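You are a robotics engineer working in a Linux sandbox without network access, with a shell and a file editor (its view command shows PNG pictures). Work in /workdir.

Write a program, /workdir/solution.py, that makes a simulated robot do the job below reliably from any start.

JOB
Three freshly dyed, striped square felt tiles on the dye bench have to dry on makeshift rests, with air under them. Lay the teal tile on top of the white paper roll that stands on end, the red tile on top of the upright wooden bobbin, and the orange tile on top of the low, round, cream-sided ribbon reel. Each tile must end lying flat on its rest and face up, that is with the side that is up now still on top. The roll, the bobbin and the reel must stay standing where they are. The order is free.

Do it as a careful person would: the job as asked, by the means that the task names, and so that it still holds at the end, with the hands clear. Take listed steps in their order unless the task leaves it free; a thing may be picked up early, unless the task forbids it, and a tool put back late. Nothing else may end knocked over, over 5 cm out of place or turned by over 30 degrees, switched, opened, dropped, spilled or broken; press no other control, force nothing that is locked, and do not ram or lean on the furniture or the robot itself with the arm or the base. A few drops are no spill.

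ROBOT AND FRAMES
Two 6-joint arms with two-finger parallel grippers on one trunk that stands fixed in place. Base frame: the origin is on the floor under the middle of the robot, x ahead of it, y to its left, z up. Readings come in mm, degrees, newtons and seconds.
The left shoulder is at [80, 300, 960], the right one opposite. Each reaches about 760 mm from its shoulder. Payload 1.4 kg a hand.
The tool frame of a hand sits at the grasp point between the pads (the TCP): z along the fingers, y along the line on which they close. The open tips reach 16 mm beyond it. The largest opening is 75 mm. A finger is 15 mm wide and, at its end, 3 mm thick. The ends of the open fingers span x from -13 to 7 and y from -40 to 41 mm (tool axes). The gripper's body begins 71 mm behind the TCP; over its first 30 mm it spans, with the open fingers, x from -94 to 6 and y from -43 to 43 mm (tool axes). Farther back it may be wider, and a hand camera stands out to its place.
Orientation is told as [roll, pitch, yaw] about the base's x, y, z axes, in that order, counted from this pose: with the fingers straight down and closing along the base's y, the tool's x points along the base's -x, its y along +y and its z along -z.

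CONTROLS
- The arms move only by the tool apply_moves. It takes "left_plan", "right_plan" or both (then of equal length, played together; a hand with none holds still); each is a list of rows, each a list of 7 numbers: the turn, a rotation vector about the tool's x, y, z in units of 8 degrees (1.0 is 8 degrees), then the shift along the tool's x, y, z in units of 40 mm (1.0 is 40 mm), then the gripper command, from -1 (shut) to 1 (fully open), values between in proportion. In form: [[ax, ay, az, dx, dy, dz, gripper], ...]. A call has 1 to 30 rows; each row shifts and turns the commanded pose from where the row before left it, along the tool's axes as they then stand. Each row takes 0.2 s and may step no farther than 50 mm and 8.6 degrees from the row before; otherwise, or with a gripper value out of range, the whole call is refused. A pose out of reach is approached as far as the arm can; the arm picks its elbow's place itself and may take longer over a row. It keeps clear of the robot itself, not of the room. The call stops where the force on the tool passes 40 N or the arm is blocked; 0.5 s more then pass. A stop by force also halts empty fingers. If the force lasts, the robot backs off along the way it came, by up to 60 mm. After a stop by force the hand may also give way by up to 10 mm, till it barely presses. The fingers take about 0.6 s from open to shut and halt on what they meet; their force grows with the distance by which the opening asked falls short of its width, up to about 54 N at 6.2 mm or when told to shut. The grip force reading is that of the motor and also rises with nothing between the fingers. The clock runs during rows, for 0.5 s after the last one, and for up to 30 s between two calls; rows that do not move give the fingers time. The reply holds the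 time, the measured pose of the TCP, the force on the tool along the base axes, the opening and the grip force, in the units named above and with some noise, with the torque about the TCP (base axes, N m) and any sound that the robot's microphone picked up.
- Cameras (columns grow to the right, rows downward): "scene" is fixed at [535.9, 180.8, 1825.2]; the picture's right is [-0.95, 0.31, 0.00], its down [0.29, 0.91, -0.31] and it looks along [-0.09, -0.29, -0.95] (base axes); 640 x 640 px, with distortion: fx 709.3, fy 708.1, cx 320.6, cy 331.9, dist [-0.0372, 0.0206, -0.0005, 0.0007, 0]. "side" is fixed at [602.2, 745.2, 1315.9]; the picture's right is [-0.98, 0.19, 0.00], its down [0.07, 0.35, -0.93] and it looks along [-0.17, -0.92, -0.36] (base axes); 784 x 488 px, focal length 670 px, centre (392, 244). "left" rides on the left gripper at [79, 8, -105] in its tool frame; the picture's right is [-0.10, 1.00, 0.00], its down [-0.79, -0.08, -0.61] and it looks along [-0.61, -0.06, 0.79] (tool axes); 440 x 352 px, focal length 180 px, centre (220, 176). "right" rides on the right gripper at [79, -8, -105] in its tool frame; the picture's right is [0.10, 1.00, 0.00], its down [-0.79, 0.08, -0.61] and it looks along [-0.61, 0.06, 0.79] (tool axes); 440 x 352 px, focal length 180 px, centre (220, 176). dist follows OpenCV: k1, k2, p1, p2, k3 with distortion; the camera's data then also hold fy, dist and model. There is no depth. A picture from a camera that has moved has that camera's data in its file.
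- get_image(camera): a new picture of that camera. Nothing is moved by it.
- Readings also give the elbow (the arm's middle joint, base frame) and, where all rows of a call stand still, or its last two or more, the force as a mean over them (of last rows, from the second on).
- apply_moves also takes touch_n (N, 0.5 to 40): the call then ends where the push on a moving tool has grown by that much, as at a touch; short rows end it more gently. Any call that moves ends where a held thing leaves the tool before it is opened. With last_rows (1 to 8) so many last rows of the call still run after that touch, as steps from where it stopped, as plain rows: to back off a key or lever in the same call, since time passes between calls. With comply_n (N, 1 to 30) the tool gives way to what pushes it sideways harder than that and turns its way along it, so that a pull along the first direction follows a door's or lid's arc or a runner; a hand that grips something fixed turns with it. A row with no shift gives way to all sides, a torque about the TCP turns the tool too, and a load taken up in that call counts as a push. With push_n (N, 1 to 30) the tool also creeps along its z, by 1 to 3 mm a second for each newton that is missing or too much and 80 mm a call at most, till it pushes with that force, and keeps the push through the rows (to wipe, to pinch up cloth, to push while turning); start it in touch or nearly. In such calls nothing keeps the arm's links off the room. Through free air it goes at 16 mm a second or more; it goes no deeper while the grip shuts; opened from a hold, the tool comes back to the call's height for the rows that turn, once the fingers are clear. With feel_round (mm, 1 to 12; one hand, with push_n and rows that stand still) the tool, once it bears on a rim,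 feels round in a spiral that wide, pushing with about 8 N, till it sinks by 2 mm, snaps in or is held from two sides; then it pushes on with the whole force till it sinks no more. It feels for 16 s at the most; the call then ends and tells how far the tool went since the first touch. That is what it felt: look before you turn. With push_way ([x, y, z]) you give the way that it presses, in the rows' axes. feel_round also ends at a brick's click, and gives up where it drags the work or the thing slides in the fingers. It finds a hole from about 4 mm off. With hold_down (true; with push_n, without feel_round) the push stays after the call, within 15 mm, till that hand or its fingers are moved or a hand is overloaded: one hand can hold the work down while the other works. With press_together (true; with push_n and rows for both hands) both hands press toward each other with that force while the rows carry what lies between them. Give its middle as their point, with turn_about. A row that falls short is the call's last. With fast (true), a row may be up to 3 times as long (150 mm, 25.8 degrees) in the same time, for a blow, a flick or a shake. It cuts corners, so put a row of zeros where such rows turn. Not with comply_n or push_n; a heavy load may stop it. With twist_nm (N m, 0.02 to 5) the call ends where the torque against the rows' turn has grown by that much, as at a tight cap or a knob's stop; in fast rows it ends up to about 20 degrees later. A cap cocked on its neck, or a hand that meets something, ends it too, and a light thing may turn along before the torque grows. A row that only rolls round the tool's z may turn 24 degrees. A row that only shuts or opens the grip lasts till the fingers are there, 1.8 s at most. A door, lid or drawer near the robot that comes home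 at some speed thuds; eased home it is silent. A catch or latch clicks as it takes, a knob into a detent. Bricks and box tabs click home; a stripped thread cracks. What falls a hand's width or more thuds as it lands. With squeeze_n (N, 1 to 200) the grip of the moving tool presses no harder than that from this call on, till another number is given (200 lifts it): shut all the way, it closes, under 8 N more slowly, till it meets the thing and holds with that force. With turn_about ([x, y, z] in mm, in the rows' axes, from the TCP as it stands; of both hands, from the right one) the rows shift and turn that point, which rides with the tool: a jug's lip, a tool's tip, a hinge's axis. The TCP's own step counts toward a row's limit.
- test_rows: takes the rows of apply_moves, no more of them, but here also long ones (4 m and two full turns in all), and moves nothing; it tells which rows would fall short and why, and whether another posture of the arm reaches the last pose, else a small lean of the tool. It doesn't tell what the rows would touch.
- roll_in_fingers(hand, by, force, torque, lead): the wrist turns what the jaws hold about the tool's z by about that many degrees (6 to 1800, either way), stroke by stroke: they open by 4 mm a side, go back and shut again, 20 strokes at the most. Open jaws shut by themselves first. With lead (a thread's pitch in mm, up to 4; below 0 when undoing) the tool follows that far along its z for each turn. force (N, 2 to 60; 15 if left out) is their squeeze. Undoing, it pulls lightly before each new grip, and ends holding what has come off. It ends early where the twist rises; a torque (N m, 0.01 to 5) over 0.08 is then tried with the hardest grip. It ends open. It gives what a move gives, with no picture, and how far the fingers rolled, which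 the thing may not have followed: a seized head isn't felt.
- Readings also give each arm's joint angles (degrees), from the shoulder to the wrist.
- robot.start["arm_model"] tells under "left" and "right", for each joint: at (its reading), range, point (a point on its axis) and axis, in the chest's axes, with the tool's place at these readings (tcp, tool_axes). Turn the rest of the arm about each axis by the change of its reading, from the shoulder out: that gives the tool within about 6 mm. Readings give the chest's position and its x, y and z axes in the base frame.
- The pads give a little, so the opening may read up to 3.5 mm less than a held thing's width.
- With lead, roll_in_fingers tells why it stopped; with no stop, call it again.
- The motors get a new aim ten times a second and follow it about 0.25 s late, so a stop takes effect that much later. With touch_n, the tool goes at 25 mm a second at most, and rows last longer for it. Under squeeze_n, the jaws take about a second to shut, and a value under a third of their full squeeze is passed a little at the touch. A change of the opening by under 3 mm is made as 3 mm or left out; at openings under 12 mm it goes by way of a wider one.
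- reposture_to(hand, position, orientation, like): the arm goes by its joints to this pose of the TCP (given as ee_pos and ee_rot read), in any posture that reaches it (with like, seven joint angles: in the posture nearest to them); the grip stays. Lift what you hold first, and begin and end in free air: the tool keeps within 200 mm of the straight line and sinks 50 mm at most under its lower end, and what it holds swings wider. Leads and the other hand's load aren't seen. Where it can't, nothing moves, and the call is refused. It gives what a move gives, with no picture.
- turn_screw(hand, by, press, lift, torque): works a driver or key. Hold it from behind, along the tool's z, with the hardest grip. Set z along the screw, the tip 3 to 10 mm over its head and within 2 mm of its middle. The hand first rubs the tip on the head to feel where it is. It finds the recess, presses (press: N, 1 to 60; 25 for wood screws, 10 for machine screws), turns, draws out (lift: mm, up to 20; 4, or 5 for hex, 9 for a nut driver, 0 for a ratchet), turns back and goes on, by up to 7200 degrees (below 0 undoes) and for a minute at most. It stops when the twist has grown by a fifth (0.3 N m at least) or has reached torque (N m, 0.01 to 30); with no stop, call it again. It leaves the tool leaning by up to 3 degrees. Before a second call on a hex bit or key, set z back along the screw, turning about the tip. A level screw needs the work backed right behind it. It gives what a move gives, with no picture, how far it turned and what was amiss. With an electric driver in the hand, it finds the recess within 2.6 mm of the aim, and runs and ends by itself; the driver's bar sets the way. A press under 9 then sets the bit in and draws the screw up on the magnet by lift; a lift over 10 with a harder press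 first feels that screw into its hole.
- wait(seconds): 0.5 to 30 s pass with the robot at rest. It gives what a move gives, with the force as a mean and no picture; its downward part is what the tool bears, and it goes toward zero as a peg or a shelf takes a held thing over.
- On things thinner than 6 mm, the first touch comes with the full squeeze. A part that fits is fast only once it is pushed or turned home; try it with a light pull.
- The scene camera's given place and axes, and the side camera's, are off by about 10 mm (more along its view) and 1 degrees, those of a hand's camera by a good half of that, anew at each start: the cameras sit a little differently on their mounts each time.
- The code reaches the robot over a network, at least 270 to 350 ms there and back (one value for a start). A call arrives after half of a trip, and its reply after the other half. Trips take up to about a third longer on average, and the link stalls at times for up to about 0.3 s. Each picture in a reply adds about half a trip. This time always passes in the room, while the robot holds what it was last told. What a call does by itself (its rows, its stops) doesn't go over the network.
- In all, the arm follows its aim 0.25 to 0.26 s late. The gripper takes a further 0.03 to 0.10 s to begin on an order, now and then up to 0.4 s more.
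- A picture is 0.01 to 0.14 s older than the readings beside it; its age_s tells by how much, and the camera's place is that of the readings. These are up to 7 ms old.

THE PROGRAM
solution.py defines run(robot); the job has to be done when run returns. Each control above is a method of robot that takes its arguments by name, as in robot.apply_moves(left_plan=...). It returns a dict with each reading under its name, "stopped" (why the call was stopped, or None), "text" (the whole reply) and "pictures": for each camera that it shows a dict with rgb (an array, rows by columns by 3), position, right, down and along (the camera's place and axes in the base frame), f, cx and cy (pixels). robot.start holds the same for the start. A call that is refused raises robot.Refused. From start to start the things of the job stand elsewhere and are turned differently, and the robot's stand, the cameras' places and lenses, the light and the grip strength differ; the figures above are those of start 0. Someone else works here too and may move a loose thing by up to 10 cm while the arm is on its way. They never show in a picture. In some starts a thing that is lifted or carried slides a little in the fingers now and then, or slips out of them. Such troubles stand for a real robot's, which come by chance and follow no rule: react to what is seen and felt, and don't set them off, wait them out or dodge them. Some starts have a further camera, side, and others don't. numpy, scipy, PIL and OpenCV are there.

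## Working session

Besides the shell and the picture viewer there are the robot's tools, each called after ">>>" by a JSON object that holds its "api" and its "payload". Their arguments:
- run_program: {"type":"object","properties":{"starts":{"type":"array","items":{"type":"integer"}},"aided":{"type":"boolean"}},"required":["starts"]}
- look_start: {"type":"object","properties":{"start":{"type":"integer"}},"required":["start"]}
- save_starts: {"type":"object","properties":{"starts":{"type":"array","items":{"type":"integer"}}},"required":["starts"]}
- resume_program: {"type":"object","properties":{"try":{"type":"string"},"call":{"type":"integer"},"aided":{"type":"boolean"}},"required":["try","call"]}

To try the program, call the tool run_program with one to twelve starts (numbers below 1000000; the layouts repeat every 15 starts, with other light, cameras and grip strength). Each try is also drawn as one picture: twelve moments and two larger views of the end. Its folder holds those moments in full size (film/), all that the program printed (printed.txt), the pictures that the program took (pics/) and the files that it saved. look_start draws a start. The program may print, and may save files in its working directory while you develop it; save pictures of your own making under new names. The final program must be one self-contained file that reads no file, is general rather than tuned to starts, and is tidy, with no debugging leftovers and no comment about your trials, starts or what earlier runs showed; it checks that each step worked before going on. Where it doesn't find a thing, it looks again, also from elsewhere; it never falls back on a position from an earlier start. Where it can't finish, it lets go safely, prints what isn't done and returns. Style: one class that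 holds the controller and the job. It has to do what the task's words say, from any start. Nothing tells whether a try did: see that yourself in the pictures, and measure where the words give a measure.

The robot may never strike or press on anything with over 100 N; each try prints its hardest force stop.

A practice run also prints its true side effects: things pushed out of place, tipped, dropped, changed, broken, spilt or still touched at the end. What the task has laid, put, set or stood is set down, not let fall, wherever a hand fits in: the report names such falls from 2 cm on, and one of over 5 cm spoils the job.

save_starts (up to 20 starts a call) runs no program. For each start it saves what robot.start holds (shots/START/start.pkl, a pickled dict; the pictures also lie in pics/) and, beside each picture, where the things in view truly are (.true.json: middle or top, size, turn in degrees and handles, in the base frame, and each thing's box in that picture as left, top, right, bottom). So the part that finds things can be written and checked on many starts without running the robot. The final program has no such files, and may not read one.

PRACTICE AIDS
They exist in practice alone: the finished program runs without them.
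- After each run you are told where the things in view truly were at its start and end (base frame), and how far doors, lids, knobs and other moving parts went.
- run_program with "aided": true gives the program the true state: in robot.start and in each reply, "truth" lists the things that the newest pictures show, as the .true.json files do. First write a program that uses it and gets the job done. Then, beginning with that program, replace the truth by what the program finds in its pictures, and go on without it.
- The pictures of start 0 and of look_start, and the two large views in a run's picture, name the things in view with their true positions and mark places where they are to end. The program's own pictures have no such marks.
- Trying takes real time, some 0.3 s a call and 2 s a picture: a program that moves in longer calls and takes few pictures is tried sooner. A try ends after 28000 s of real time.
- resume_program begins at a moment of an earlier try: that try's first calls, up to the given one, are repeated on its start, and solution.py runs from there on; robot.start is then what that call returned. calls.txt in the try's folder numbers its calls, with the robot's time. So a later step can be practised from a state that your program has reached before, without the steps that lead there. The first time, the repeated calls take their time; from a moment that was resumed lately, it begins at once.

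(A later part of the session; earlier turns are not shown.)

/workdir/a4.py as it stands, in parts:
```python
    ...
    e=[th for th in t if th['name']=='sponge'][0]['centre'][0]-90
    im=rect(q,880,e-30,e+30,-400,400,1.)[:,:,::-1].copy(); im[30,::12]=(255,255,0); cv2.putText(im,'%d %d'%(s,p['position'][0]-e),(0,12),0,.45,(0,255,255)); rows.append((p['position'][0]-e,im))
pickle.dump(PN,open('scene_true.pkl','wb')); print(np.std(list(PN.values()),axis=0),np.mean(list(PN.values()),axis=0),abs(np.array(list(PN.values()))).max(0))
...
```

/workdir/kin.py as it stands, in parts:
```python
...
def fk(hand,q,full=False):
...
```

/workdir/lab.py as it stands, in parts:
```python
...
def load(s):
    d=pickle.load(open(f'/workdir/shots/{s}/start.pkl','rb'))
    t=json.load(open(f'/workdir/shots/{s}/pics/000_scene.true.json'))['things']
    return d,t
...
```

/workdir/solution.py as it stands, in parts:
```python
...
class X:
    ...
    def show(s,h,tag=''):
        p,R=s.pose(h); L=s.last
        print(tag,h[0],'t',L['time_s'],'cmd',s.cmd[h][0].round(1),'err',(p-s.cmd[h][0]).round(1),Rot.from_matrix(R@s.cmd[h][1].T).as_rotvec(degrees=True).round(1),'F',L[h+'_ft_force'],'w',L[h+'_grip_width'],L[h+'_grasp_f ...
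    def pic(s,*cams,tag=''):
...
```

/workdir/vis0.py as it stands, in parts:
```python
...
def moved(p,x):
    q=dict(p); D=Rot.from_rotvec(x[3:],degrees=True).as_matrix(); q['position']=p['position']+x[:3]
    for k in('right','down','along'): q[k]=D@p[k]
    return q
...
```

View /workdir/v/a.png

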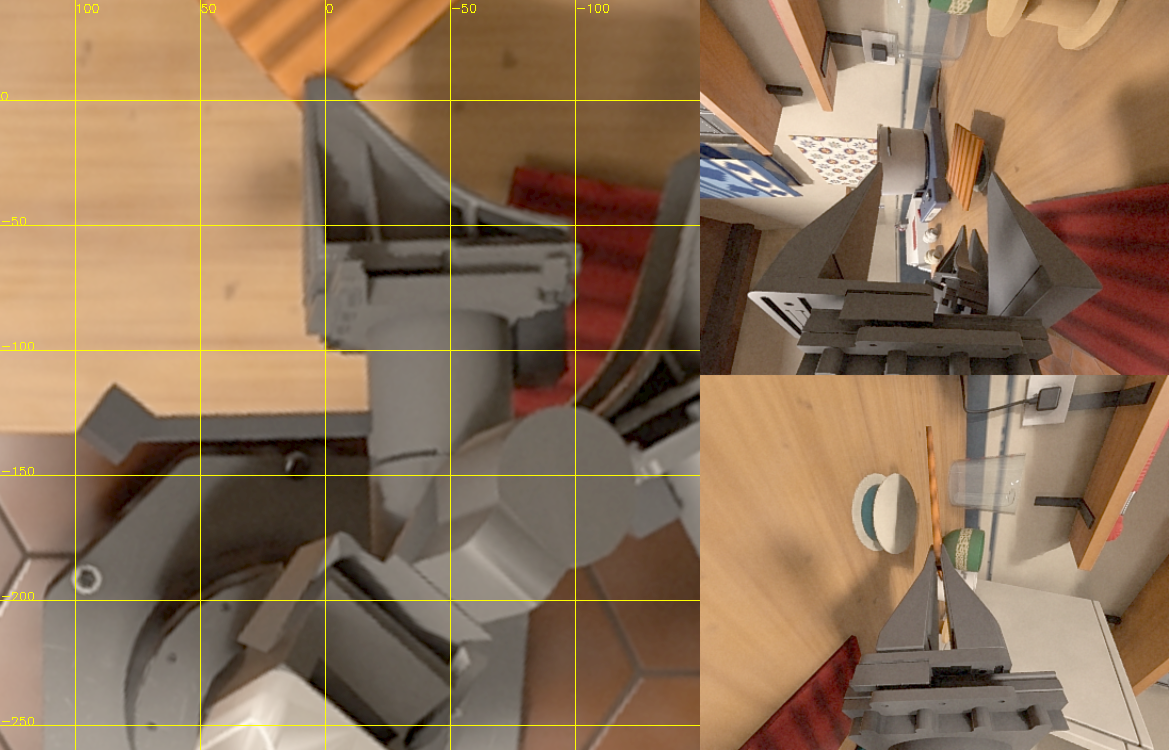

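```bash
mkdir -p /workdir/src && cd /workdir/src && cat > p1_head.py <<'E'
"""Lays three felt tiles on their drying rests.

A tile is wider than the gripper opens. So it is drawn with the fingertips until it overhangs the
bench, pinched by its faces, carried over, and tipped down flat on its rest. One Kalman filter,
fed with outlines from the scene and hand cameras, tracks the things together with the errors of
the cameras and arms. Lengths are in mm, angles in degrees, and poses are 4 x 4 matrices.
"""
import itertools

import cv2
import numpy as np
from numpy.linalg import inv, norm
from scipy import ndimage
from scipy.spatial.transform import Rotation

X, Y, Z = range(3)
SIDE = {"left": 1.0, "right": -1.0}

# The lowest rest comes first, since a tile may reach over its lower neighbour.
REST_OF = {"orange": "reel", "teal": "roll", "red": "bobbin"}
RADIUS = {"reel": 42.0, "roll": 24.0, "bobbin": 23.5}
HEIGHT = {"reel": 26.0, "roll": 50.0, "bobbin": 70.0}
FLANGE = {"reel": 2.0, "roll": 50.0, "bobbin": 5.0}  # how far down the full radius goes
THINGS = [*REST_OF, *RADIUS]
HALF, THICK = 55.0, 6.0  # a tile's half width and its thickness
BENCH = 880.0
LYING = BENCH + THICK / 2

LIMITS = np.array([[-148, 173], [-88, 118], [26, 175], [-88, 88], [2, 178], [-118, 118]], float)
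FRICTION = np.array([0.2, 0.55, 0.48, 0.38, 0.3, 0.28])  # first guess of how far joints trail
PARKED = np.array([-20.0, -25.0, 122.0, 78.0, 90.0, 0.0])
DOWN = np.diag([-1.0, 1.0, -1.0, 1.0])
FINGERTIPS = np.array([[6.5, -39.0, 16.0], [6.5, 39.0, 16.0]])  # when fully open
WIDE, AJAR, LOOSE, SHUT = 75.0, 46.0, 16.0, 0.0  # openings of the fingers
PRESS = 14.0  # the soft arm is aimed this far into a tile to draw it along
BACK_OFF = 55.0
HOVER = 40.0

SEARCH_STEP = 2.5
SEARCH = np.mgrid[270:820:SEARCH_STEP, -520:520:SEARCH_STEP].transpose(1, 2, 0)
MAP_ORIGIN, MAP_STEP, MAP_SHAPE = np.array([200, -700, BENCH]), np.array([5, 5, 10]), (140, 280, 46)


class Setback(Exception):
    """A step has not worked."""


# ---------------------------------------------------------------------------------- geometry
# These functions take single values or arrays of them.

def shift(x, y, z):
    pose = np.tile(np.eye(4), np.broadcast(x, y, z).shape + (1, 1))
    pose[..., X, 3], pose[..., Y, 3], pose[..., Z, 3] = x, y, z
    return pose


def spin(axis, angle):
    pose = np.tile(np.eye(4), np.shape(angle) + (1, 1))
    i, j = (axis + 1) % 3, (axis + 2) % 3
    pose[..., i, i] = pose[..., j, j] = cos(angle)
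    pose[..., j, i], pose[..., i, j] = sin(angle), -sin(angle)
    return pose


def cos(angle):
    return np.cos(np.radians(angle))


def sin(angle):
    return np.sin(np.radians(angle))


def placed(values):
    """The pose for x, y, z, roll, pitch and yaw."""
    x, y, z, roll, pitch, yaw = np.moveaxis(np.asarray(values, float), -1, 0)
    return shift(x, y, z) @ spin(Z, yaw) @ spin(Y, pitch) @ spin(X, roll)


def values_of(pose):
    return np.r_[pose[:3, 3], Rotation.from_matrix(pose[:3, :3]).as_euler("xyz", degrees=True)]


def turn_of(pose):
    return np.degrees(Rotation.from_matrix(pose[..., :3, :3]).as_rotvec())


def apply(pose, points):
    return points @ np.swapaxes(pose[..., :3, :3], -1, -2) + pose[..., None, :3, 3]


def apart(one, other):
    return norm(one[..., :3, 3] - other[..., :3, 3], axis=-1)


def corner_gap(*beyond):
    """Signed distance to a block, from how far a point lies beyond each of its faces."""
    outside, inside = 0.0, -np.inf
    for part in beyond:
        outside, inside = outside + np.maximum(part, 0) ** 2, np.maximum(inside, part)
    return np.sqrt(outside) + np.minimum(inside, 0)


def tile_gap(pose, points):
    x, y, z = np.moveaxis(abs(apply(inv(pose).astype(points.dtype), points)), -1, 0)
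    return corner_gap(x - HALF, y - HALF, z - THICK / 2)


def corners(name):
    """Corners of a thing's convex shape, about a tile's middle or the middle of a rest's top."""
    if name in REST_OF:
        return np.array(list(itertools.product((-HALF, HALF), (-HALF, HALF), (-THICK / 2, THICK / 2))))
    return np.array([[RADIUS[name] * cos(angle), RADIUS[name] * sin(angle), z]
                     for z in (0, -FLANGE[name]) for angle in np.arange(0, 360, 7.5)])


def tile_points():
    """Points along a tile's lower rim and across its underside."""
    rim = [(along, end) for along in np.linspace(-HALF, HALF, 8) for end in (-HALF, HALF)]
    flat = {*rim, *(point[::-1] for point in rim), *itertools.product((-20, 20), repeat=2)}
    return np.array([[x, y, -THICK / 2] for x, y in sorted(flat)])


# --------------------------------------------------------------------------------------- arm

def links(hand, joints):
    """Poses of the elbow, the forearm's end, the wrist and the tool."""
    side, q = SIDE[hand], np.moveaxis(joints, -1, 0)
    shoulder = shift(60, 300 * side, 960) @ spin(Z, -side * q[0]) @ shift(20, 0, 0) @ spin(Y, q[1])
    elbow = shoulder @ shift(0, 0, 264) @ spin(Y, q[2])
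    forearm = elbow @ shift(-60, 0, 245) @ spin(Y, q[3])
    wrist = forearm @ shift(0, 0, 73.9) @ spin(X, side * (90 - q[4]))
    return elbow, forearm, wrist, wrist @ spin(Z, -side * q[5]) @ shift(44, 0, 166.4)


def solve_arm(hand, tool):
    """Joint angles for a tool pose. Out of reach, the elbow comes out beyond its limit."""
    side, upper, lower = SIDE[hand], 264.0, np.hypot(245, 60)
    wrist = shift(-60, -300 * side, -960) @ tool @ shift(-44, 0, -166.4)
    azimuth = np.arctan2(wrist[..., Y, 3], wrist[..., X, 3])
    wrist = spin(Z, -np.degrees(azimuth)) @ wrist
    pitch = np.arctan2(wrist[..., X, Z], wrist[..., Z, Z]) % (2 * np.pi)
    rest = spin(Y, -np.degrees(pitch)) @ wrist
    out, up = wrist[..., X, 3] - 20 - 73.9 * np.sin(pitch), wrist[..., Z, 3] - 73.9 * np.cos(pitch)
    stretch = (out ** 2 + up ** 2 - upper ** 2 - lower ** 2) / (2 * upper * lower)
    bend = np.arccos(np.clip(stretch, -1, 1)) - np.maximum(stretch - 1, 0)
    lift = np.arctan2(out, up) - np.arctan2(lower * np.sin(bend), upper + lower * np.cos(bend))
    elbow = bend + np.arctan2(60, 245)
    yaw = np.pi / 2 + side * np.arctan2(rest[..., Y, Z], rest[..., Z, Z])
    roll = side * np.arctan2(rest[..., X, Y], rest[..., X, X])
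    return np.degrees(np.stack([-side * azimuth, lift, elbow, pitch - lift - elbow, yaw, roll], -1))


def hand_points(opening):
    """Points on the fingers, the gripper's body and its camera, in the tool frame."""
    sections = [(16, 3, (7, -12)), (2, 7, (7, -16)), (-12, 12, (7, -25)), (-33, 18, (7, -22, -50)),
                (-50, 25, (7, -27, -61, -95))]  # z, thickness, x
    fingers = np.array([[x, side * y, z] for z, thickness, xs in sections for x in xs
                        for y in (0.1, thickness) for side in (-1, 1)])
    body = [[x, y, z] for x in (6, -27, -61, -94) for y in (-44, 44) for z in (-70, -92)]
    body += [[x, y, -75] for x in (6, -96) for y in (-15, 15)] + [[-96, 0, -112]]
    body += [[-44 + 31 * cos(a), 31 * sin(a), -125] for a in range(0, 360, 60)]
    body += [[x, y, z] for x, z in ((35, -126), (82, -108), (100, -128)) for y in (-19, 19)]
    spread = np.multiply.outer(np.asarray(opening) / 2, np.sign(fingers) * [0, 1, 0])
    return np.concatenate([fingers + spread, np.broadcast_to(body, spread.shape[:-2] + (len(body), 3))], -2)


def grip_axes(up):
    """From the tool frame to one with x along the fingers and z through the upper finger."""
    return np.array([[0, up, 0, 0], [0, 0, up, 0], [1, 0, 0, 0], [0, 0, 0, 1]], float)


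def pointing(hand, x, y, z, lean, roll):
    """The tool pose with the fingertips at a point, leaning outward from the arm's foot."""
    azimuth = np.degrees(np.arctan2(y - 300 * SIDE[hand], x - 60))
    return shift(x, y, z) @ spin(Z, azimuth) @ spin(Y, -lean) @ spin(Z, roll) @ DOWN @ shift(3, 0, -16)


def tipping(middle, plan, heading, tilt, pivot, away):
    """Tool poses for tipping a level tile up into slanted fingers, or down out of them.

    The tile turns about a line that lies `pivot` beyond its middle. The poses are: tile tipped and
    in line with the fingers; tile level between the open fingers; fingers drawn off along `away`.
    """
    level = shift(*middle) @ spin(Z, heading) @ shift(-plan["ahead"], -plan["beside"], 0)
    hinge = shift(plan["ahead"] + pivot, 0, -THICK / 2)
    slant, to_tool = spin(Y, tilt), grip_axes(plan["up"]).T
    around = level @ slant @ to_tool
    return (level @ hinge @ slant @ inv(hinge) @ to_tool, around,
            shift(-BACK_OFF * cos(away), -BACK_OFF * sin(away), 0) @ around)


# ---------------------------------------------------------------------------------- planning

def crowding(gap):
    """The cost of a small clearance."""
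    return 10 * np.exp(-np.maximum(gap, 0) / 5) - 3 * np.minimum(gap, 0)


def strain(joints):
    """The cost of joints near their limits."""
    room = np.minimum(joints - LIMITS[:, 0], LIMITS[:, 1] - joints)
    return crowding(3 * (room - 2)).sum(-1)


def minimise(cost, ranges, rng, rounds=30, size=120):
    """Differential evolution. `ranges` maps names to (low, high); gives the cost and the values."""
    low, high = np.array(list(ranges.values()), float).T
    crowd = rng.uniform(low, high, (5 * size, len(low)))
    costs = cost(dict(zip(ranges, crowd.T)))
    for _ in range(rounds):
        best = np.argsort(costs)[:size // 3]
        a, b, c = crowd[rng.choice(best, (3, size))]
        young = a + rng.uniform(0.3, 1, (size, 1)) * (b - c) * (rng.random(a.shape) < 0.6)
        young = np.clip(young, low, high)
        crowd, costs = np.r_[crowd[best], young], np.r_[costs[best], cost(dict(zip(ranges, young.T)))]
    return costs.min(), dict(zip(ranges, crowd[costs.argmin()]))


# ---------------------------------------------------------------------------------- pictures

def project(shot, points):
    """Pixels of points given in the camera's frame; those behind it land outside the picture."""
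    depth = np.maximum(points[..., Z], 1e-3)
    x, y = np.clip(points[..., X] / depth, -30, 30), np.clip(points[..., Y] / depth, -30, 30)
    if shot.get("dist") is not None:
        k1, k2, p1, p2, k3 = shot["dist"]
        r = np.minimum(x * x + y * y, 1)
        gain = 1 + r * (k1 + r * (k2 + r * k3))
        x, y = (x * gain + 2 * p1 * x * y + p2 * (r + 2 * x * x),
                y * gain + 2 * p2 * x * y + p1 * (r + 2 * y * y))
    return np.stack([shot["f"] * x + shot["cx"], shot.get("fy", shot["f"]) * y + shot["cy"]], -1)


def sample(image, pixels):
    return cv2.remap(image, pixels.astype(np.float32), None, cv2.INTER_LINEAR)


def given_pose(picture):
    pose = shift(*picture["position"])
    axes = np.column_stack([picture[axis] for axis in ("right", "down", "along")])
    pose[:3, :3] = Rotation.from_matrix(axes).as_matrix()
    return pose


def colour_masks(picture):
    """Where each thing's colour shows. The bench's wood serves as the white balance."""
    image = cv2.GaussianBlur(picture["rgb"].astype(np.float32), (0, 0), 0.7) + 1
    patch = np.mgrid[390:800:6, -350:350:6, BENCH:BENCH + 1][..., 0].transpose(1, 2, 0)
    r, g, b = sample(image, project(picture, apply(inv(given_pose(picture)), patch))).reshape(-1, 3).T
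    wooden = (g > 0.52 * r) & (g < 0.78 * r) & (b > 0.2 * r) & (b < 0.52 * r) & (r > 50)
    r, g, b = (r[wooden], g[wooden], b[wooden]) if wooden.sum() > 30 else (150, 96, 54)
    green = np.log(image[..., 1] / image[..., 0] / np.median(g / r))
    blue = np.log(image[..., 2] / image[..., 0] / np.median(b / r))
    light = image.max(2) / np.median(r)
    pale = (green > 0.18) & (green < 0.6) & (blue > 0.35) & (blue < 1.2)
    wood = (green > -0.17) & (green < 0.18) & (blue > -0.55) & (blue < 0.35) & (light > 0.15)
    masks = {"teal": (green > 0.7) & (abs(blue - green - 0.6) < 0.35),
             "red": (green < -0.6) & (blue > green),
             "orange": (green < -0.2) & (blue < -0.55) & (blue < green - 0.2),
             "roll": pale & (light > 0.6), "reel": pale & (light > 0.6), "bobbin": wood & (green > 0),
             "wood": wood, "pale": pale, "seen": light > 0, "shine": np.log(image[..., 1]) + green}
    return {name: mask.astype(np.float32) for name, mask in masks.items()}


def boundary(shot, name, inner, outer):
    """How well pairs of pixels straddle a thing's outline, from 0 to 1."""
    step = 1 - sample(shot[name], outer)
    if name in RADIUS:
        brighter = sample(shot["shine"], inner) - sample(shot["shine"], outer)
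        brighter = np.clip(brighter / 0.2, 0, 1)
        step = brighter if name == "bobbin" else np.maximum(step, 0.7 * brighter)
    return sample(shot[name], inner) * step * sample(shot["seen"], outer)


def trace(shot, name, pixels, normals, reach):
    """Seeks an outline along the normals of its expected pixels; gives where, and which were found."""
    def along(steps):
        return pixels[:, None] + steps[:, None] * normals[:, None]

    steps = np.arange(-reach, reach + 1.0)
    score = np.mean([boundary(shot, name, along(steps - d), along(steps + d)) for d in (1, 2, 3)], 0)
    best = (score - 0.2 * abs(steps) / reach).argmax(1)
    found = score[np.arange(len(best)), best] > 0.6
    pixels = pixels + steps[best, None] * normals
    colours = sample(shot["rgb"], along(np.arange(-2.75, 3, 0.5))).astype(float)
    colours -= colours[:, -2:].mean(1, keepdims=True)
    contrast = colours[:, :2].mean(1, keepdims=True)
    share = np.clip((colours * contrast).sum(2) / ((contrast ** 2).sum(2) + 1e-6), 0, 1)
    return pixels + (share.sum(1, keepdims=True) / 2 - 3) * normals, found


def square(yaw):
    """A tile's footprint on the search grid, summing to one."""
    x, y = np.mgrid[-32:33, -32:33] * SEARCH_STEP
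    inside = np.maximum(abs(x * cos(yaw) + y * sin(yaw)), abs(y * cos(yaw) - x * sin(yaw))) < HALF
    return (inside / inside.sum()).astype(np.float32)


E
cat > p2_see.py <<'E'
class TileJob:
    """The robot's controller, its picture of the bench, and the job."""

    def __init__(self, robot):
        self.robot = robot
        self.rng = np.random.default_rng(0)
        self.joints, self.width = {}, {}
        self.read(robot.start)
        self.order = dict(self.joints)  # the commanded pose, as joint angles
        self.opening = {hand: WIDE for hand in SIDE}
        self.lag = {hand: np.array([-FRICTION, FRICTION]) for hand in SIDE}
        self.mount = {hand: inv(links(hand, self.joints[hand])[-1]) @ given_pose(robot.start["pictures"][hand])
                      for hand in SIDE}
        # The filter's state: six values for each camera error, arm error and thing.
        spreads = {"scene": [8, 8, 12, 0.7, 0.7, 0.7], "edge": [0] * 6, **{name: [0] * 6 for name in THINGS}}
        for hand in SIDE:
            spreads.update({(hand, "offset"): [0.8] * 6, (hand, "play"): [0.45] * 6,
                            (hand, "tool"): [6, 6, 4, 2.5, 2.5, 2.5], (hand, "mount"): [3, 3, 4, 0.5, 0.5, 0.5]})
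        self.slot = {key: slice(6 * i, 6 * i + 6) for i, key in enumerate(spreads)}
        self.state = np.zeros(6 * len(spreads))
        self.cov = np.diag(np.concatenate(list(spreads.values())) ** 2.0)
        self.looked_from = dict(self.joints)
        self.known = set()
        self.sighted = {}  # the share of each thing's outline that the last look confirmed
        self.clutter = None  # distances to everything else on the bench
        self.held = None  # the plan of the tile that is in the fingers

    # ------------------------------------------------------------------------------ estimates

    def value(self, key, state=None):
        return (self.state if state is None else state)[..., self.slot[key]].copy()

    def assume(self, name, values, spread):
        """Starts a thing's estimate afresh."""
        slot = self.slot[name]
        self.state[slot] = values
        self.cov[slot, :] = self.cov[:, slot] = 0
        self.doubt(name, spread)
        self.known.add(name)

    def doubt(self, key, spread):
        self.cov[self.slot[key], self.slot[key]] += np.diag(np.square(spread))

    def edge(self):
        return self.value("edge")[X]

    def is_held(self, name):
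        return self.held is not None and self.held["tile"] == name

    def standing(self):
        return [name for name in THINGS if name in self.known and not self.is_held(name)]

    def joint_error(self, hand, state=None):
        return self.value((hand, "offset"), state) + self.value((hand, "play"), state)

    def tool(self, hand, joints=None, state=None):
        """Where the tool truly is at these joint readings."""
        joints = self.joints[hand] if joints is None else joints
        return links(hand, joints + self.joint_error(hand, state))[-1] @ placed(self.value((hand, "tool"), state))

    def joints_for(self, hand, tool):
        return solve_arm(hand, tool @ inv(placed(self.value((hand, "tool"))))) - self.joint_error(hand)

    def pose(self, name, state=None):
        pose = placed(self.value(name, state))
        if self.is_held(name):
            return self.tool(self.held["hand"], state=state) @ grip_axes(self.held["up"]) @ pose
        return pose

    def camera(self, shot, state=None):
        name = shot["camera"]
        if name == "scene":
            return shot["pose"] @ placed(self.value("scene", state))
        return self.tool(name, shot["joints"], state) @ self.mount[name] @ placed(self.value((name, "mount"), state))

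    def pixels(self, shot, points):
        return project(shot, apply(inv(self.camera(shot)), points))

    # --------------------------------------------------------------------------------- seeing

    def shoot(self, camera):
        picture = self.robot.get_image(camera=camera)["pictures"][camera]
        shot = {**picture, **colour_masks(picture), "camera": camera, "pose": given_pose(picture)}
        if camera in SIDE:
            shot["joints"] = self.joints[camera] = solve_arm(camera, shot["pose"] @ inv(self.mount[camera]))
            self.forget_play(camera)
        return shot

    def forget_play(self, hand):
        """Play and sag in the joints change as the arm moves away from where it last looked."""
        slot = self.slot[hand, "play"]
        kept = 0.97 * np.exp(-norm(self.joints[hand] - self.looked_from[hand]) / 60)
        self.state[slot] *= kept
        self.cov[slot, :] *= kept
        self.cov[:, slot] *= kept
        self.doubt((hand, "play"), [0.45 * np.sqrt(1 - kept ** 2)] * 6)
        self.looked_from[hand] = self.joints[hand]

    def look(self, *hands):
        """Updates all estimates from the scene camera and these hands' cameras."""
        shots = [self.shoot(camera) for camera in ("scene", *hands)]
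        for name in self.standing():
            self.doubt(name, [1.5, 1.5, 0, 0, 0, 1.5] if name in REST_OF else [0.7, 0.7, 0, 0, 0, 0])
        self.seek_things(shots[:1])
        before = self.state.copy(), self.cov.copy()
        self.fit(shots)
        found = self.seek_things(shots) if hands else {}
        if found:
            self.state, self.cov = before
            for name, estimate in found.items():
                self.assume(name, *estimate)
            self.fit(shots)
        return shots

    def seek_things(self, shots):
        """Searches the whole bench, and restarts the estimates of things that are new or elsewhere."""
        found = {}
        for name in THINGS:
            if not self.is_held(name):
                estimate = self.seek_tile(name, shots) if name in REST_OF else self.seek_rest(name, shots)
                if estimate:
                    found[name] = estimate
                    self.assume(name, *estimate)
        return found

    def plane(self, shot, z):
        """The pixels of the search grid at this height."""
        return self.pixels(shot, np.dstack([SEARCH, np.full(SEARCH.shape[:2], z)])).astype(np.float32)

    def better_place(self, name, score, within, lead):
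        """The best cell of a score map, unless the thing's present place is about as good."""
        if name in self.known:
            near = norm(SEARCH - self.value(name)[:2], axis=-1) < within
            if score.max() < score[..., near].max(initial=0) + lead:
                return None
        return np.unravel_index(score.argmax(), score.shape)

    def seek_tile(self, name, shots):
        z = self.value(name)[Z] if name in self.known else LYING
        views = [sample(shot[name] - shot["wood"], self.plane(shot, z + THICK / 2)) for shot in shots]
        yaws = self.value(name)[5] + np.arange(-42, 43, 6)
        score = np.array([cv2.filter2D(sum(views), -1, square(yaw), borderType=cv2.BORDER_CONSTANT) for yaw in yaws])
        turn, *cell = np.unravel_index(score.argmax(), score.shape)
        near = norm(SEARCH - self.value(name)[:2], axis=-1) < 4
        if score.max() < max(0.3, score[len(yaws) // 2][near].max(initial=0) + 0.08):
            return None
        return [*SEARCH[tuple(cell)], z, 0, 0, yaws[turn]], [20, 20, 0, 0, 0, 10]

    def seek_rest(self, name, shots):
        z, scores = BENCH + HEIGHT[name], []
        for shot in shots:
            plane = self.plane(shot, z)

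            def ring(radius, angle):
                cells = np.round(np.array([cos(angle), sin(angle)]) * radius / SEARCH_STEP).astype(int)
                return np.roll(plane, -cells, (0, 1))

            rim = [boundary(shot, name, ring(RADIUS[name] - 4, a), ring(RADIUS[name] + 4, a)) for a in range(0, 360, 20)]
            face = [sample(shot[name], ring(RADIUS[name] * 0.4, a)) for a in range(0, 360, 90)]
            scores.append(np.mean(rim, 0) * np.mean(face, 0))
        score = np.max(scores, 0)
        near = norm(SEARCH - self.value(name)[:2], axis=-1) < 6
        if score.max() < max(0.62, score[near].max(initial=0) + 0.25):
            return None
        return [*SEARCH[np.unravel_index(score.argmax(), score.shape)], z, 0, 0, 0], [20, 20, 0, 0, 0, 0]

    def outline(self, shot, name):
        """Points of a thing that should be on its outline, their pixels and their outward normals."""
        view = inv(self.camera(shot)) @ self.pose(name)
        if name == "edge":
            if self.camera(shot)[X, 3] < self.edge():  # from here the bench's front blurs it
                return None
            points = np.outer(np.arange(-350, 350, 10), [0, 1, 0])
            pixels = project(shot, apply(view, points))
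            tangents = project(shot, apply(view, points + [0, 1, 0])) - pixels
            outward = project(shot, apply(view, points - [1, 0, 0])) - pixels
        else:
            shape = corners(name)
            if apply(view, shape)[:, Z].min() < 15:
                return None
            image = project(shot, apply(view, shape))
            hull = cv2.convexHull(image.astype(np.float32), returnPoints=False)[:, 0]
            sides = np.c_[hull, np.roll(hull, -1)]
            lengths = np.r_[0, np.cumsum(norm(image[sides[:, 1]] - image[sides[:, 0]], axis=1))]
            at = np.interp(np.arange(0.5, lengths[-1], 2.0), lengths, np.arange(len(lengths)))
            first, second = sides[at.astype(int)].T
            points = shape[first] + (at % 1)[:, None] * (shape[second] - shape[first])
            pixels = project(shot, apply(view, points))
            tangents, outward = image[second] - image[first], pixels - image.mean(0)
        normals = tangents[:, ::-1] * [1, -1] / (norm(tangents, axis=1, keepdims=True) + 1e-9)
        normals *= np.sign((normals * outward).sum(1, keepdims=True))
        inside = ((pixels > 4) & (pixels < np.array(shot["rgb"].shape[1::-1]) - 5)).all(1)
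        return (points[inside], pixels[inside], normals[inside]) if inside.sum() > 5 else None

    def misalignment(self, shot):
        """The shift that best lays the expected tiles on those that a hand's picture shows."""
        score = -0.2 * norm(np.mgrid[-40:41, -40:41], axis=0)
        for name in self.known.intersection(REST_OF):
            outline = self.outline(shot, name)
            if outline:
                expected = np.zeros_like(shot[name])
                cv2.fillConvexPoly(expected, cv2.convexHull(outline[1].round().astype(np.int32)), 1)
                score += cv2.matchTemplate(np.pad(shot[name] - shot["wood"], 40), expected, cv2.TM_CCORR)
        return np.array(np.unravel_index(score.argmax(), score.shape))[::-1] - 40

    def fit(self, shots):
        """An iterated Kalman update on outlines, which are sought ever nearer to the estimate."""
        prior = self.state.copy(), self.cov.copy()
        slips = [self.misalignment(shot) if shot["camera"] in SIDE else 0 for shot in shots]
        for reach in (10, 8, 5, 3, 2):
            matches, self.sighted = [], dict.fromkeys(THINGS + ["edge"], 0.0)
            for (shot, slip), name in itertools.product(zip(shots, slips), sorted(self.known)):
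                outline = self.outline(shot, name)
                if outline is None:
                    continue
                points, expected, normals = outline
                pixels, found = trace(shot, "wood" if name == "edge" else name, expected + slip, normals, reach)
                if name != "edge" and not (self.is_held(name) and shot["camera"] in SIDE):
                    found &= sample(shot["pale"], (pixels + 4 * normals)[None])[0] < 0.5  # hidden by an arm
                if found.sum() > max(5, 0.15 * len(found)):
                    self.sighted[name] = max(self.sighted[name], found.mean())
                    matches.append((shot, name, points[found], pixels[found], normals[found]))

            def misses(states):
                views = {id(shot): inv(self.camera(shot, states)) for shot in shots}
                return [((project(shot, apply(views[id(shot)] @ self.pose(name, states), points)) - pixels)
                         * normals).sum(-1) for shot, name, points, pixels, normals in matches]

            for tolerance in (3 * reach, reach / 2, reach / 4) if np.any(slips[-1]) else (reach / 3, reach / 4):
                self.correct(prior, misses, tolerance)
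            slips = [0] * len(shots)

    def correct(self, prior, misses, tolerance):
        """One Gauss-Newton step of the Kalman update. `misses` gives groups of errors in pixels."""
        state, cov = prior
        size, nudge = len(state), 1e-3
        information, pull = np.zeros((size, size)), np.zeros(size)
        for group in misses(self.state + np.r_[np.zeros((1, size)), nudge * np.eye(size)]):
            miss, slope = group[0], (group[1:] - group[0]) / nudge
            weight = min(1, 40 / len(miss)) / (1 + (miss / tolerance) ** 2)
            information += (slope * weight) @ slope.T
            pull += (slope * weight) @ ((self.state - state) @ slope - miss)
        cov = np.linalg.solve(np.eye(size) + cov @ information, cov)
        self.state, self.cov = state + cov @ pull, (cov + cov.T) / 2

    def find_edge(self, shots):
        """Takes the bench's front edge to be where the wood begins."""
        wood = sum(sample(shot["wood"], self.plane(shot, BENCH)) for shot in shots).sum(1)
        rise = np.convolve(wood, [1, 1, 1, -1, -1, -1], "valid")
        self.assume("edge", [SEARCH[rise[:100].argmax() + 3, 0, X], 0, BENCH, 0, 0, 0], [10, 0, 0, 0, 0, 0])

    def find_fingertips(self, hand, shots):
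        """Corrects the hand camera's place on its mount by where it shows the open fingertips."""
        fingers = np.all([shot["pale"] > 0.5 for shot in shots], 0)
        labels, _ = ndimage.label(ndimage.binary_opening(fingers, np.ones((2, 2))))

        def expected(state):
            return project(shots[0], apply(inv(self.mount[hand] @ placed(self.value((hand, "mount"), state))), FINGERTIPS))

        rows, columns = np.nonzero((labels > 0) & (np.bincount(labels.ravel())[labels] > 500))
        tips = []
        for column, row in expected(self.state):
            near = (abs(columns - column) < 20) & (abs(rows - row) < 20)
            if not near.any() or rows[near].min() < row - 17:
                return
            top = near & (rows <= rows[near].min() + 1)
            tips.append([columns[top].mean(), rows[top].min() - 0.5])
        self.correct((self.state, self.cov), lambda states: [(expected(states) - tips).reshape(-1, 4)], 100)

    def map_clutter(self, shots):
        """Whatever no picture shows to be bare bench, or in front of it, counts as solid."""
        cells = MAP_ORIGIN + MAP_STEP * np.moveaxis(np.indices(MAP_SHAPE), 0, -1)

        def seen_clear(points):
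            clear = np.zeros(points.shape[:2], bool)
            for shot in shots:
                bare = shot["wood"] + sum(shot[name] for name in REST_OF)
                view = shot["view"]
                below = points[..., Z] < view[Z, 3] - 50
                behind = view[X, 3] + (points[..., X] - view[X, 3]) * (view[Z, 3] - BENCH) / np.maximum(
                    view[Z, 3] - points[..., Z], 1)
                clear |= (below & (behind > self.edge()) & (behind < self.edge() + 600)
                          & (sample(bare, project(shot, apply(inv(view), points))) > 0.9))
            return clear

        ground = cells[:, :, 0]
        taken = ~seen_clear(ground) & (ground[..., X] > self.edge() + 20)
        for name in self.known.intersection(RADIUS):
            taken &= norm(ground[..., :2] - self.value(name)[:2], axis=-1) > RADIUS[name] + 8
        taken = ndimage.binary_opening(ndimage.binary_fill_holes(taken), np.ones((3, 3)))
        solid = np.zeros(MAP_SHAPE, bool)
        for rows in np.array_split(np.argwhere(taken), 4):
            solid[tuple(rows.T)] = ~seen_clear(cells[tuple(rows.T)])
        solid = np.logical_and.accumulate(solid | np.roll(solid, -1, 2), 2)
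        self.clutter = (ndimage.distance_transform_edt(~solid, MAP_STEP)
                        - ndimage.distance_transform_edt(solid, MAP_STEP) - 2).astype(np.float32)

E
cat > p3_move.py <<'E'
    # ------------------------------------------------------------------------------ clearance

    def gaps(self, points, radii=0.0, without=()):
        """The clearance between a cloud of balls and each obstacle."""
        points = points.astype(np.float32)
        x, y, z = np.ascontiguousarray(np.moveaxis(points, -1, 0))
        cells = np.moveaxis((points - MAP_ORIGIN) / MAP_STEP, -1, 0)
        gaps = {"bench": corner_gap(float(self.edge()) - x, z - BENCH - -3),
                "clutter": ndimage.map_coordinates(self.clutter, cells, order=1, mode="nearest"),
                "trunk": np.minimum(corner_gap(x - 180, z - 900),
                                    corner_gap(np.sqrt((x - 60) ** 2 + (abs(y) - 300) ** 2) - 60, z - 1150))}
        for name in set(self.standing()).difference(without):
            if name in REST_OF:
                gaps[name] = tile_gap(self.pose(name), points)
            else:
                at = self.value(name).astype(np.float32)
                gaps[name] = corner_gap(np.sqrt((x - at[X]) ** 2 + (y - at[Y]) ** 2) - RADIUS[name], z - at[Z])
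        return {name: (gap - radii).min(-1) for name, gap in gaps.items() if name not in without}

    def arm_gaps(self, hand, joints, opening, without=()):
        elbow, forearm, wrist, tool = links(hand, joints + self.joint_error(hand))
        gripper = apply(tool @ placed(self.value((hand, "tool"))), hand_points(opening))
        motors = [apply(wrist, np.array([[0, 0, 0], [-55, 0, 0]])), apply(forearm, np.array([[0, 0, 0]])),
                  apply(elbow, np.array([[0, 0, 0], [-55, 0, 70], [-60, 0, 130], [-60, 0, 190]]))]
        points = np.concatenate([gripper, *motors], -2)
        radii = np.where(np.arange(points.shape[-2]) < gripper.shape[-2], 0, 40).astype(np.float32)
        return self.gaps(points, radii, without)

    def pose_cost(self, hand, tool, opening, without=(), margin=0.0):
        joints = self.joints_for(hand, tool)
        gaps = self.arm_gaps(hand, joints, opening, without)
        return strain(joints) + sum(crowding(gap - margin) for gap in gaps.values())

    def tile_cost(self, poses, without):
        points = np.concatenate([apply(pose, tile_points()) for pose in poses], -2)
        return sum(crowding(gap) for gap in self.gaps(points, without=without).values())

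    # --------------------------------------------------------------------------------- moving

    def read(self, reply):
        for hand in SIDE:
            self.joints[hand] = solve_arm(hand, placed([*reply[f"{hand}_ee_pos"], *reply[f"{hand}_ee_rot"]]) @ DOWN)
            self.width[hand] = reply[f"{hand}_grip_width"]

    def anchor(self, hand):
        """Makes the commanded pose known exactly, by ordering the arm to where it is."""
        values = values_of(links(hand, self.joints[hand])[-1] @ DOWN).tolist()
        self.order[hand] = self.joints[hand]
        try:
            self.read(self.robot.reposture_to(hand=hand, position=values[:3], orientation=values[3:]))
        except self.robot.Refused:
            pass  # the readings are near enough to the command to go on with

    def send(self, hand, orders, opening=None):
        """Plays commanded joint angles, one row each, while the fingers go evenly to an opening."""
        orders = np.vstack([self.order[hand], orders])
        poses = links(hand, orders)[-1]
        steps = inv(poses[:-1]) @ poses[1:]
        parts = np.maximum(norm(steps[:, :3, 3], axis=1) / 44, norm(turn_of(steps), axis=1) / 7.5).astype(int) + 1
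        orders = np.vstack([orders[0]] + [np.linspace(a, b, n + 1)[1:] for a, b, n in zip(orders, orders[1:], parts)])
        poses = links(hand, orders)[-1]
        steps = inv(poses[:-1]) @ poses[1:]
        openings = np.linspace(self.opening[hand], self.opening[hand] if opening is None else opening, len(orders))
        rows = np.c_[turn_of(steps) / 8, steps[:, :3, 3] / 40, 2 * openings[1:] / WIDE - 1]
        for first in range(0, len(rows), 30):
            last = min(first + 30, len(rows))
            reply = self.robot.apply_moves(**{f"{hand}_plan": rows[first:last].tolist()})
            self.read(reply)
            self.order[hand], self.opening[hand] = orders[last], openings[last]
            if reply["stopped"] or "out of reach" in reply["text"]:
                self.order[hand] = self.joints[hand]
                raise Setback(f"the {hand} arm stopped: {reply['stopped'] or 'out of reach'}")

    def follow(self, hand, path, opening=None, free=True):
        """Moves along joint angles, leading each joint by as much as its friction holds it back."""
        way = np.diff(path, axis=0)
        lag = self.lag[hand]
        self.send(hand, path[1:] + lag.mean(0) + (lag[1] - lag[0]) / 2 * np.tanh(way / 0.02), opening)
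        if free:
            for joint in np.flatnonzero((abs(way[-1]) > 0.05) & (abs(path[-1] - path[0]) > 0.5)):
                trail = np.clip(self.order[hand][joint] - self.joints[hand][joint], -1.5, 1.5)
                side = int(way[-1, joint] > 0)
                lag[side, joint] += 0.4 * (trail - lag[side, joint])

    def line(self, hand, goal, step, opening=None, start=None, free=True):
        """Moves the tool straight to a pose, by `step` mm a row."""
        start = self.tool(hand) if start is None else start
        turn = turn_of(inv(start) @ goal)
        shares = np.linspace(0, 1, int(max(apart(start, goal) / step, norm(turn) / 4)) + 2)[:, None]
        poses = shift(*(start[:3, 3] + shares * (goal - start)[:3, 3]).T)
        poses[:, :3, :3] = start[:3, :3] @ Rotation.from_rotvec(np.radians(shares * turn)).as_matrix()
        path = self.joints_for(hand, poses)
        self.follow(hand, np.clip(path, LIMITS[:, 0] + [1, 1, -8, 1, 1, 1], LIMITS[:, 1] - 1), opening, free)

    def settle(self, hand, goal, step=10.0):
        for _ in range(3):
            self.line(hand, goal, step)
            if apart(self.tool(hand), goal) < 2:
                break

    def swing(self, hand, stops, opening=None):
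        """Moves by the joints through these postures, easing in and out."""
        path, along = self.sweep(hand, stops)
        rows = int(along[-1] / (16 if self.held else 28)) + 2
        at = along[-1] * (1 - cos(np.linspace(0, 165, rows + 1))) / (1 - cos(165))
        self.follow(hand, np.stack([np.interp(at, along, joint) for joint in path.T], 1), opening)

    def sweep(self, hand, stops):
        """Postures from the present one through the stops, and the way gone at each."""
        stops = [self.joints[hand], *stops]
        path = np.vstack([stops[0]] + [np.linspace(a, b, int(norm((b - a) * [3, 3, 3, 2, 2, 1]) / 8) + 2)[1:]
                                       for a, b in zip(stops, stops[1:])])
        poses = links(hand, path)[-1]
        steps = inv(poses[:-1]) @ poses[1:]
        return path, np.r_[0, np.cumsum(np.maximum(norm(steps[:, :3, 3], axis=1), 5 * norm(turn_of(steps), axis=1)))]

    def travel(self, hand, goal, opening=None):
        """Goes to a tool pose by the shortest of some arched ways that keeps well clear."""
        if self.value((hand, "tool")).any():
            self.park("left" if hand == "right" else "right")
        self.swing(hand, self.route(hand, goal, max(self.opening[hand], opening or 0)), opening)

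    def route(self, hand, goal, opening):
        routes = []
        for rise, fall, tuck in itertools.product((0, 40, 110), (0, 40, 110), (0, 12, 30)):
            first = self.joints_for(hand, shift(0, 0, rise) @ self.tool(hand))
            last = self.joints_for(hand, shift(0, 0, fall) @ goal)
            stops = np.clip([first, (first + last) / 2 + [0, -tuck, tuck / 2, 0, 0, 0], last,
                             self.joints_for(hand, goal)], LIMITS[:, 0] + 1, LIMITS[:, 1] - 1)
            path, along = self.sweep(hand, stops)
            gaps = list(self.arm_gaps(hand, path, opening).values())
            if self.held and self.held["hand"] == hand:
                tiles = self.tool(hand, path) @ inv(self.tool(hand)) @ self.pose(self.held["tile"])
                gaps += self.gaps(apply(tiles, tile_points())).values()
            gaps = np.array(gaps)
            if (gaps > np.minimum(gaps[:, :1] - 3, 2)).all():
                routes.append(((1 + 2 * crowding(gaps[:, 1:] - 12).sum(0)) @ np.diff(along), stops))
        if not routes:
            raise Setback(f"there is no clear way for the {hand} arm")
        return min(routes, key=lambda route: route[0])[1]

    def park(self, hand):
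        if abs(self.joints[hand] - PARKED).max() > 5:
            self.swing(hand, self.route(hand, self.tool(hand, PARKED), self.opening[hand]))

    def grip(self, hand, opening):
        self.opening[hand] = opening
        self.send(hand, [self.order[hand]] * 2)

E
cat > p4_job.py <<'E'
    # ------------------------------------------------------------------------------- planning
    # A plan holds the hand and which finger is up; where the tile's middle lies from the grasp
    # point (ahead, beside) and its turn there; and the place, heading and tilt of both handovers.

    def pinch_poses(self, plan):
        far_corner = HALF * (abs(cos(plan["turn"])) + abs(sin(plan["turn"])))
        return tipping((plan["x"], plan["y"], LYING), plan, plan["pinch_heading"], plan["pinch_tilt"],
                       far_corner, plan["pinch_heading"] / 2)

    def lay_poses(self, plan):
        """The three tool poses of laying the tile, and the tile's pose in the end."""
        rest, heading = REST_OF[plan["tile"]], plan["lay_heading"]
        x, y, z = self.value(rest)[:3]
        middle = x + plan["off_x"], y + plan["off_y"], z + THICK / 2
        far_rim = RADIUS[rest] - plan["off_x"] * cos(heading) - plan["off_y"] * sin(heading)
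        return (*tipping(middle, plan, heading, plan["lay_tilt"], far_rim, heading + plan["veer"]),
                shift(*middle) @ spin(Z, heading + plan["turn"]))

    def pinch_cost(self, plan):
        hand, tile = plan["hand"], plan["tile"]
        x, y, _, _, _, yaw = self.value(tile)
        tipped, around, clear = self.pinch_poses(plan)
        way = [shift(x + share * (plan["x"] - x), y + share * (plan["y"] - y), LYING) @ spin(Z, yaw + 0 * plan["turn"])
               for share in (0.35, 0.7, 1)]
        pad = apply(inv(way[-1]) @ around, np.array([[-3.0, 0, 0]]))[..., 0, :2]
        cost = 0.5 * self.tile_cost(way, (tile, "bench")) + abs(plan["y"] - y) / 60
        cost += crowding(1.5 * (plan["x"] - self.edge() - 11)) + crowding(HALF + 3 - abs(pad)).sum(-1)
        cost += self.pose_cost(hand, around, LOOSE, [tile]) + self.pose_cost(hand, clear, AJAR, [tile])
        for tool in (around, shift(0, 0, 25) @ clear):
            cost += crowding(tile_gap(way[-1], apply(tool, hand_points(AJAR))).min(-1))
        return cost + strain(self.joints_for(hand, shift(0, 0, 25) @ tipped)) + (plan["pinch_tilt"] / 25) ** 2

    def lay_cost(self, plan):
        hand, tile, rest = plan["hand"], plan["tile"], REST_OF[plan["tile"]]
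        tipped, around, clear, laid = self.lay_poses(plan)
        slanted = tipped @ grip_axes(plan["up"]) @ shift(plan["ahead"], plan["beside"], 0) @ spin(Z, plan["turn"])
        cost = 2 * self.tile_cost([slanted, laid], (tile, rest))
        cost += self.pose_cost(hand, around, plan["release"], [tile]) + self.pose_cost(hand, clear, plan["release"], [tile])
        cost += crowding(tile_gap(laid, apply(around, hand_points(plan["release"]))).min(-1))
        cost += crowding(tile_gap(laid, apply(shift(0, 0, plan["release"] / 2 + 3) @ clear,
                                              hand_points(plan["release"]))).min(-1))
        cost += strain(self.joints_for(hand, shift(0, 0, HOVER) @ tipped))
        return cost + (plan["off_x"] ** 2 + plan["off_y"] ** 2) / 16 + (plan["lay_tilt"] / 18) ** 2

    def make_plan(self, tile, slide, grips=tuple(itertools.product(SIDE, (1, -1)))):
        """Chooses the grasp together with the way to lay the tile; with `slide`, also where to draw it."""
        x, y, _, _, _, yaw = self.value(tile)
        ranges = {"ahead": (25, 70), "beside": (-50, 50), "pinch_heading": (-85, 85), "pinch_tilt": (4, 32), **LAY_RANGES}
        if slide:
            ranges.update(x=(self.edge() + 17, self.edge() + 30), y=(y - 120, y + 120))
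        options = []
        for hand, up in grips:
            def whole(values):
                return {"tile": tile, "hand": hand, "up": up, "x": x, "y": y,
                        "turn": yaw - values["pinch_heading"], **values}

            cost, best = minimise(lambda values: self.pinch_cost(whole(values)) + self.lay_cost(whole(values)),
                                  ranges, self.rng)
            options.append({**whole(best), "cost": cost})
        return min(options, key=lambda plan: plan["cost"])

    def plan_stroke(self, plan):
        """Chooses the hand, its posture and the spot on the tile for drawing the tile to its place."""
        tile = plan["tile"]
        middle = self.value(tile)[:2]
        way = np.array([plan["x"], plan["y"]]) - middle
        options = []
        for hand in SIDE:
            def cost(values):
                spot = np.stack([values["dx"], values["dy"]], -1)
                on_tile = apply(spin(Z, -self.value(tile)[5]), np.c_[spot, 0 * spot[:, 0]])
                total = 3 * crowding(HALF - 5 - abs(on_tile).max(-1)) + ((spot @ [way[Y], -way[X]]) / norm(way) / 8) ** 2
                total += 0.3 * crowding(plan["x"] + values["dx"] + 0.25 * way[X] - self.edge() - 12)
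                for share in (0, 0.5, 1):
                    tool = pointing(hand, *(middle + spot + share * way).T, BENCH + THICK, values["lean"], values["roll"])
                    total += self.pose_cost(hand, tool, SHUT, (tile, "bench"), margin=8)
                    total += strain(self.joints_for(hand, shift(0, 0, HOVER) @ tool))
                total += (values["lean"] / 25) ** 2 + np.maximum(values["lean"] - 25, 0) + (values["roll"] / 120) ** 2
                return total + 0.7 * (hand != plan["hand"])

            ranges = {"dx": (-60, 60), "dy": (-60, 60), "lean": (0, 36), "roll": (-110, 110)}
            options.append((*minimise(cost, ranges, self.rng, rounds=12, size=60), hand))
        return min(options, key=lambda option: option[0])

    # -------------------------------------------------------------------------------- the job

    def lookouts(self, hand):
        """Tool poses high over the front of the bench: two that look across it, one along its edge."""
        side = SIDE[hand]
        return [shift(350, 190 * side, 1040) @ spin(Z, -15 * side) @ spin(Y, -12) @ DOWN,
                shift(340, 300 * side, 1090) @ spin(Y, -25) @ DOWN,
                shift(420, 200 * side, 1010) @ spin(Y, -8) @ spin(Z, -100 * side) @ DOWN]

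    def survey(self):
        """Finds the things, the bench's edge and the clutter, and calibrates cameras and arms."""
        for hand in SIDE:
            self.line(hand, shift(-15, 0, 110) @ self.tool(hand), 30)
            self.anchor(hand)
            self.swing(hand, [PARKED], WIDE)
        shots = self.look()
        for hand in SIDE:
            own = []
            for tool in self.lookouts(hand):
                self.swing(hand, [solve_arm(hand, tool)])
                own.append(self.look(hand)[1])
                own[-1]["view"] = self.camera(own[-1])
            if "edge" not in self.known:
                self.find_edge(own[-1:])
                self.fit(own[-1:])
            self.find_fingertips(hand, own)
            self.swing(hand, [PARKED])
            shots += own
        shots[0]["view"] = self.camera(shots[0])
        self.map_clutter(shots)

    def run(self):
        self.survey()


def run(robot):
    TileJob(robot).run()
E
python3 - <<'E'
import re
s=open('/workdir/src/p1_head.py').read()
s=s.replace('HOVER = 40.0\n','HOVER = 40.0\nLAY_RANGES = {"lay_heading": (-90, 90), "lay_tilt": (2, 30), "off_x": (-11, 11), "off_y": (-11, 11),\n              "release": (18, 46), "veer": (-50, 50)}\n')
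open('/workdir/src/p1_head.py','w').write(s)
E
cat > dev.py <<'E'


# ---- development wrapper
import pickle, sys, time, traceback, zlib
np.set_printoptions(precision=1, suppress=True, linewidth=200)
DBG = None
def dbg(*a): print(*a, file=DBG or sys.stdout, flush=True)
TRUE = {'spare till roll': 'roll', 'wooden bobbin': 'bobbin', 'ribbon reel': 'reel'}
class Rec:
    def __init__(s, r): s.r = r; s.start = r.start; s.Refused = r.Refused; s.log = [('start', {}, r.start)]; s.truth = None; s.last = r.start; s.n = 0
    def __getattr__(s, name):
        def f(**k):
            s.n += 1
            try: out = getattr(s.r, name)(**k)
            except s.Refused as e: dbg('REFUSED', name, e); s.log.append((name, k, str(e))); raise
            o = dict(out)
            if 'pictures' in o: o['pictures'] = {c: {**p, 'rgb': None} for c, p in o['pictures'].items()}
            s.log.append((name, k, o))
            if name == 'get_image':
                if k['camera'] == 'scene': s.truth = out.get('truth')
            else:
                s.last = out
                odd = [key for key in out if key not in s.start and key not in ('truth',) and 'mean' not in key]
                if out['stopped'] or odd: dbg('  !!', s.n, out['stopped'], {key: out[key] for key in odd})
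            return out
        return f
class Dev(TileJob):
    def look(s, *hands):
        t = time.process_time(); shots = super().look(*hands); T = s.robot.truth; out = []
        T = (T['things'] if isinstance(T, dict) else T) or []
        for n in THINGS:
            if n not in s.known: out.append(n + ' ?'); continue
            v = values_of(s.pose(n)); c = [a for a in T if TRUE.get(a['name']) == n or (n in REST_OF and a['name'] == 'felted coaster')]
            if c:
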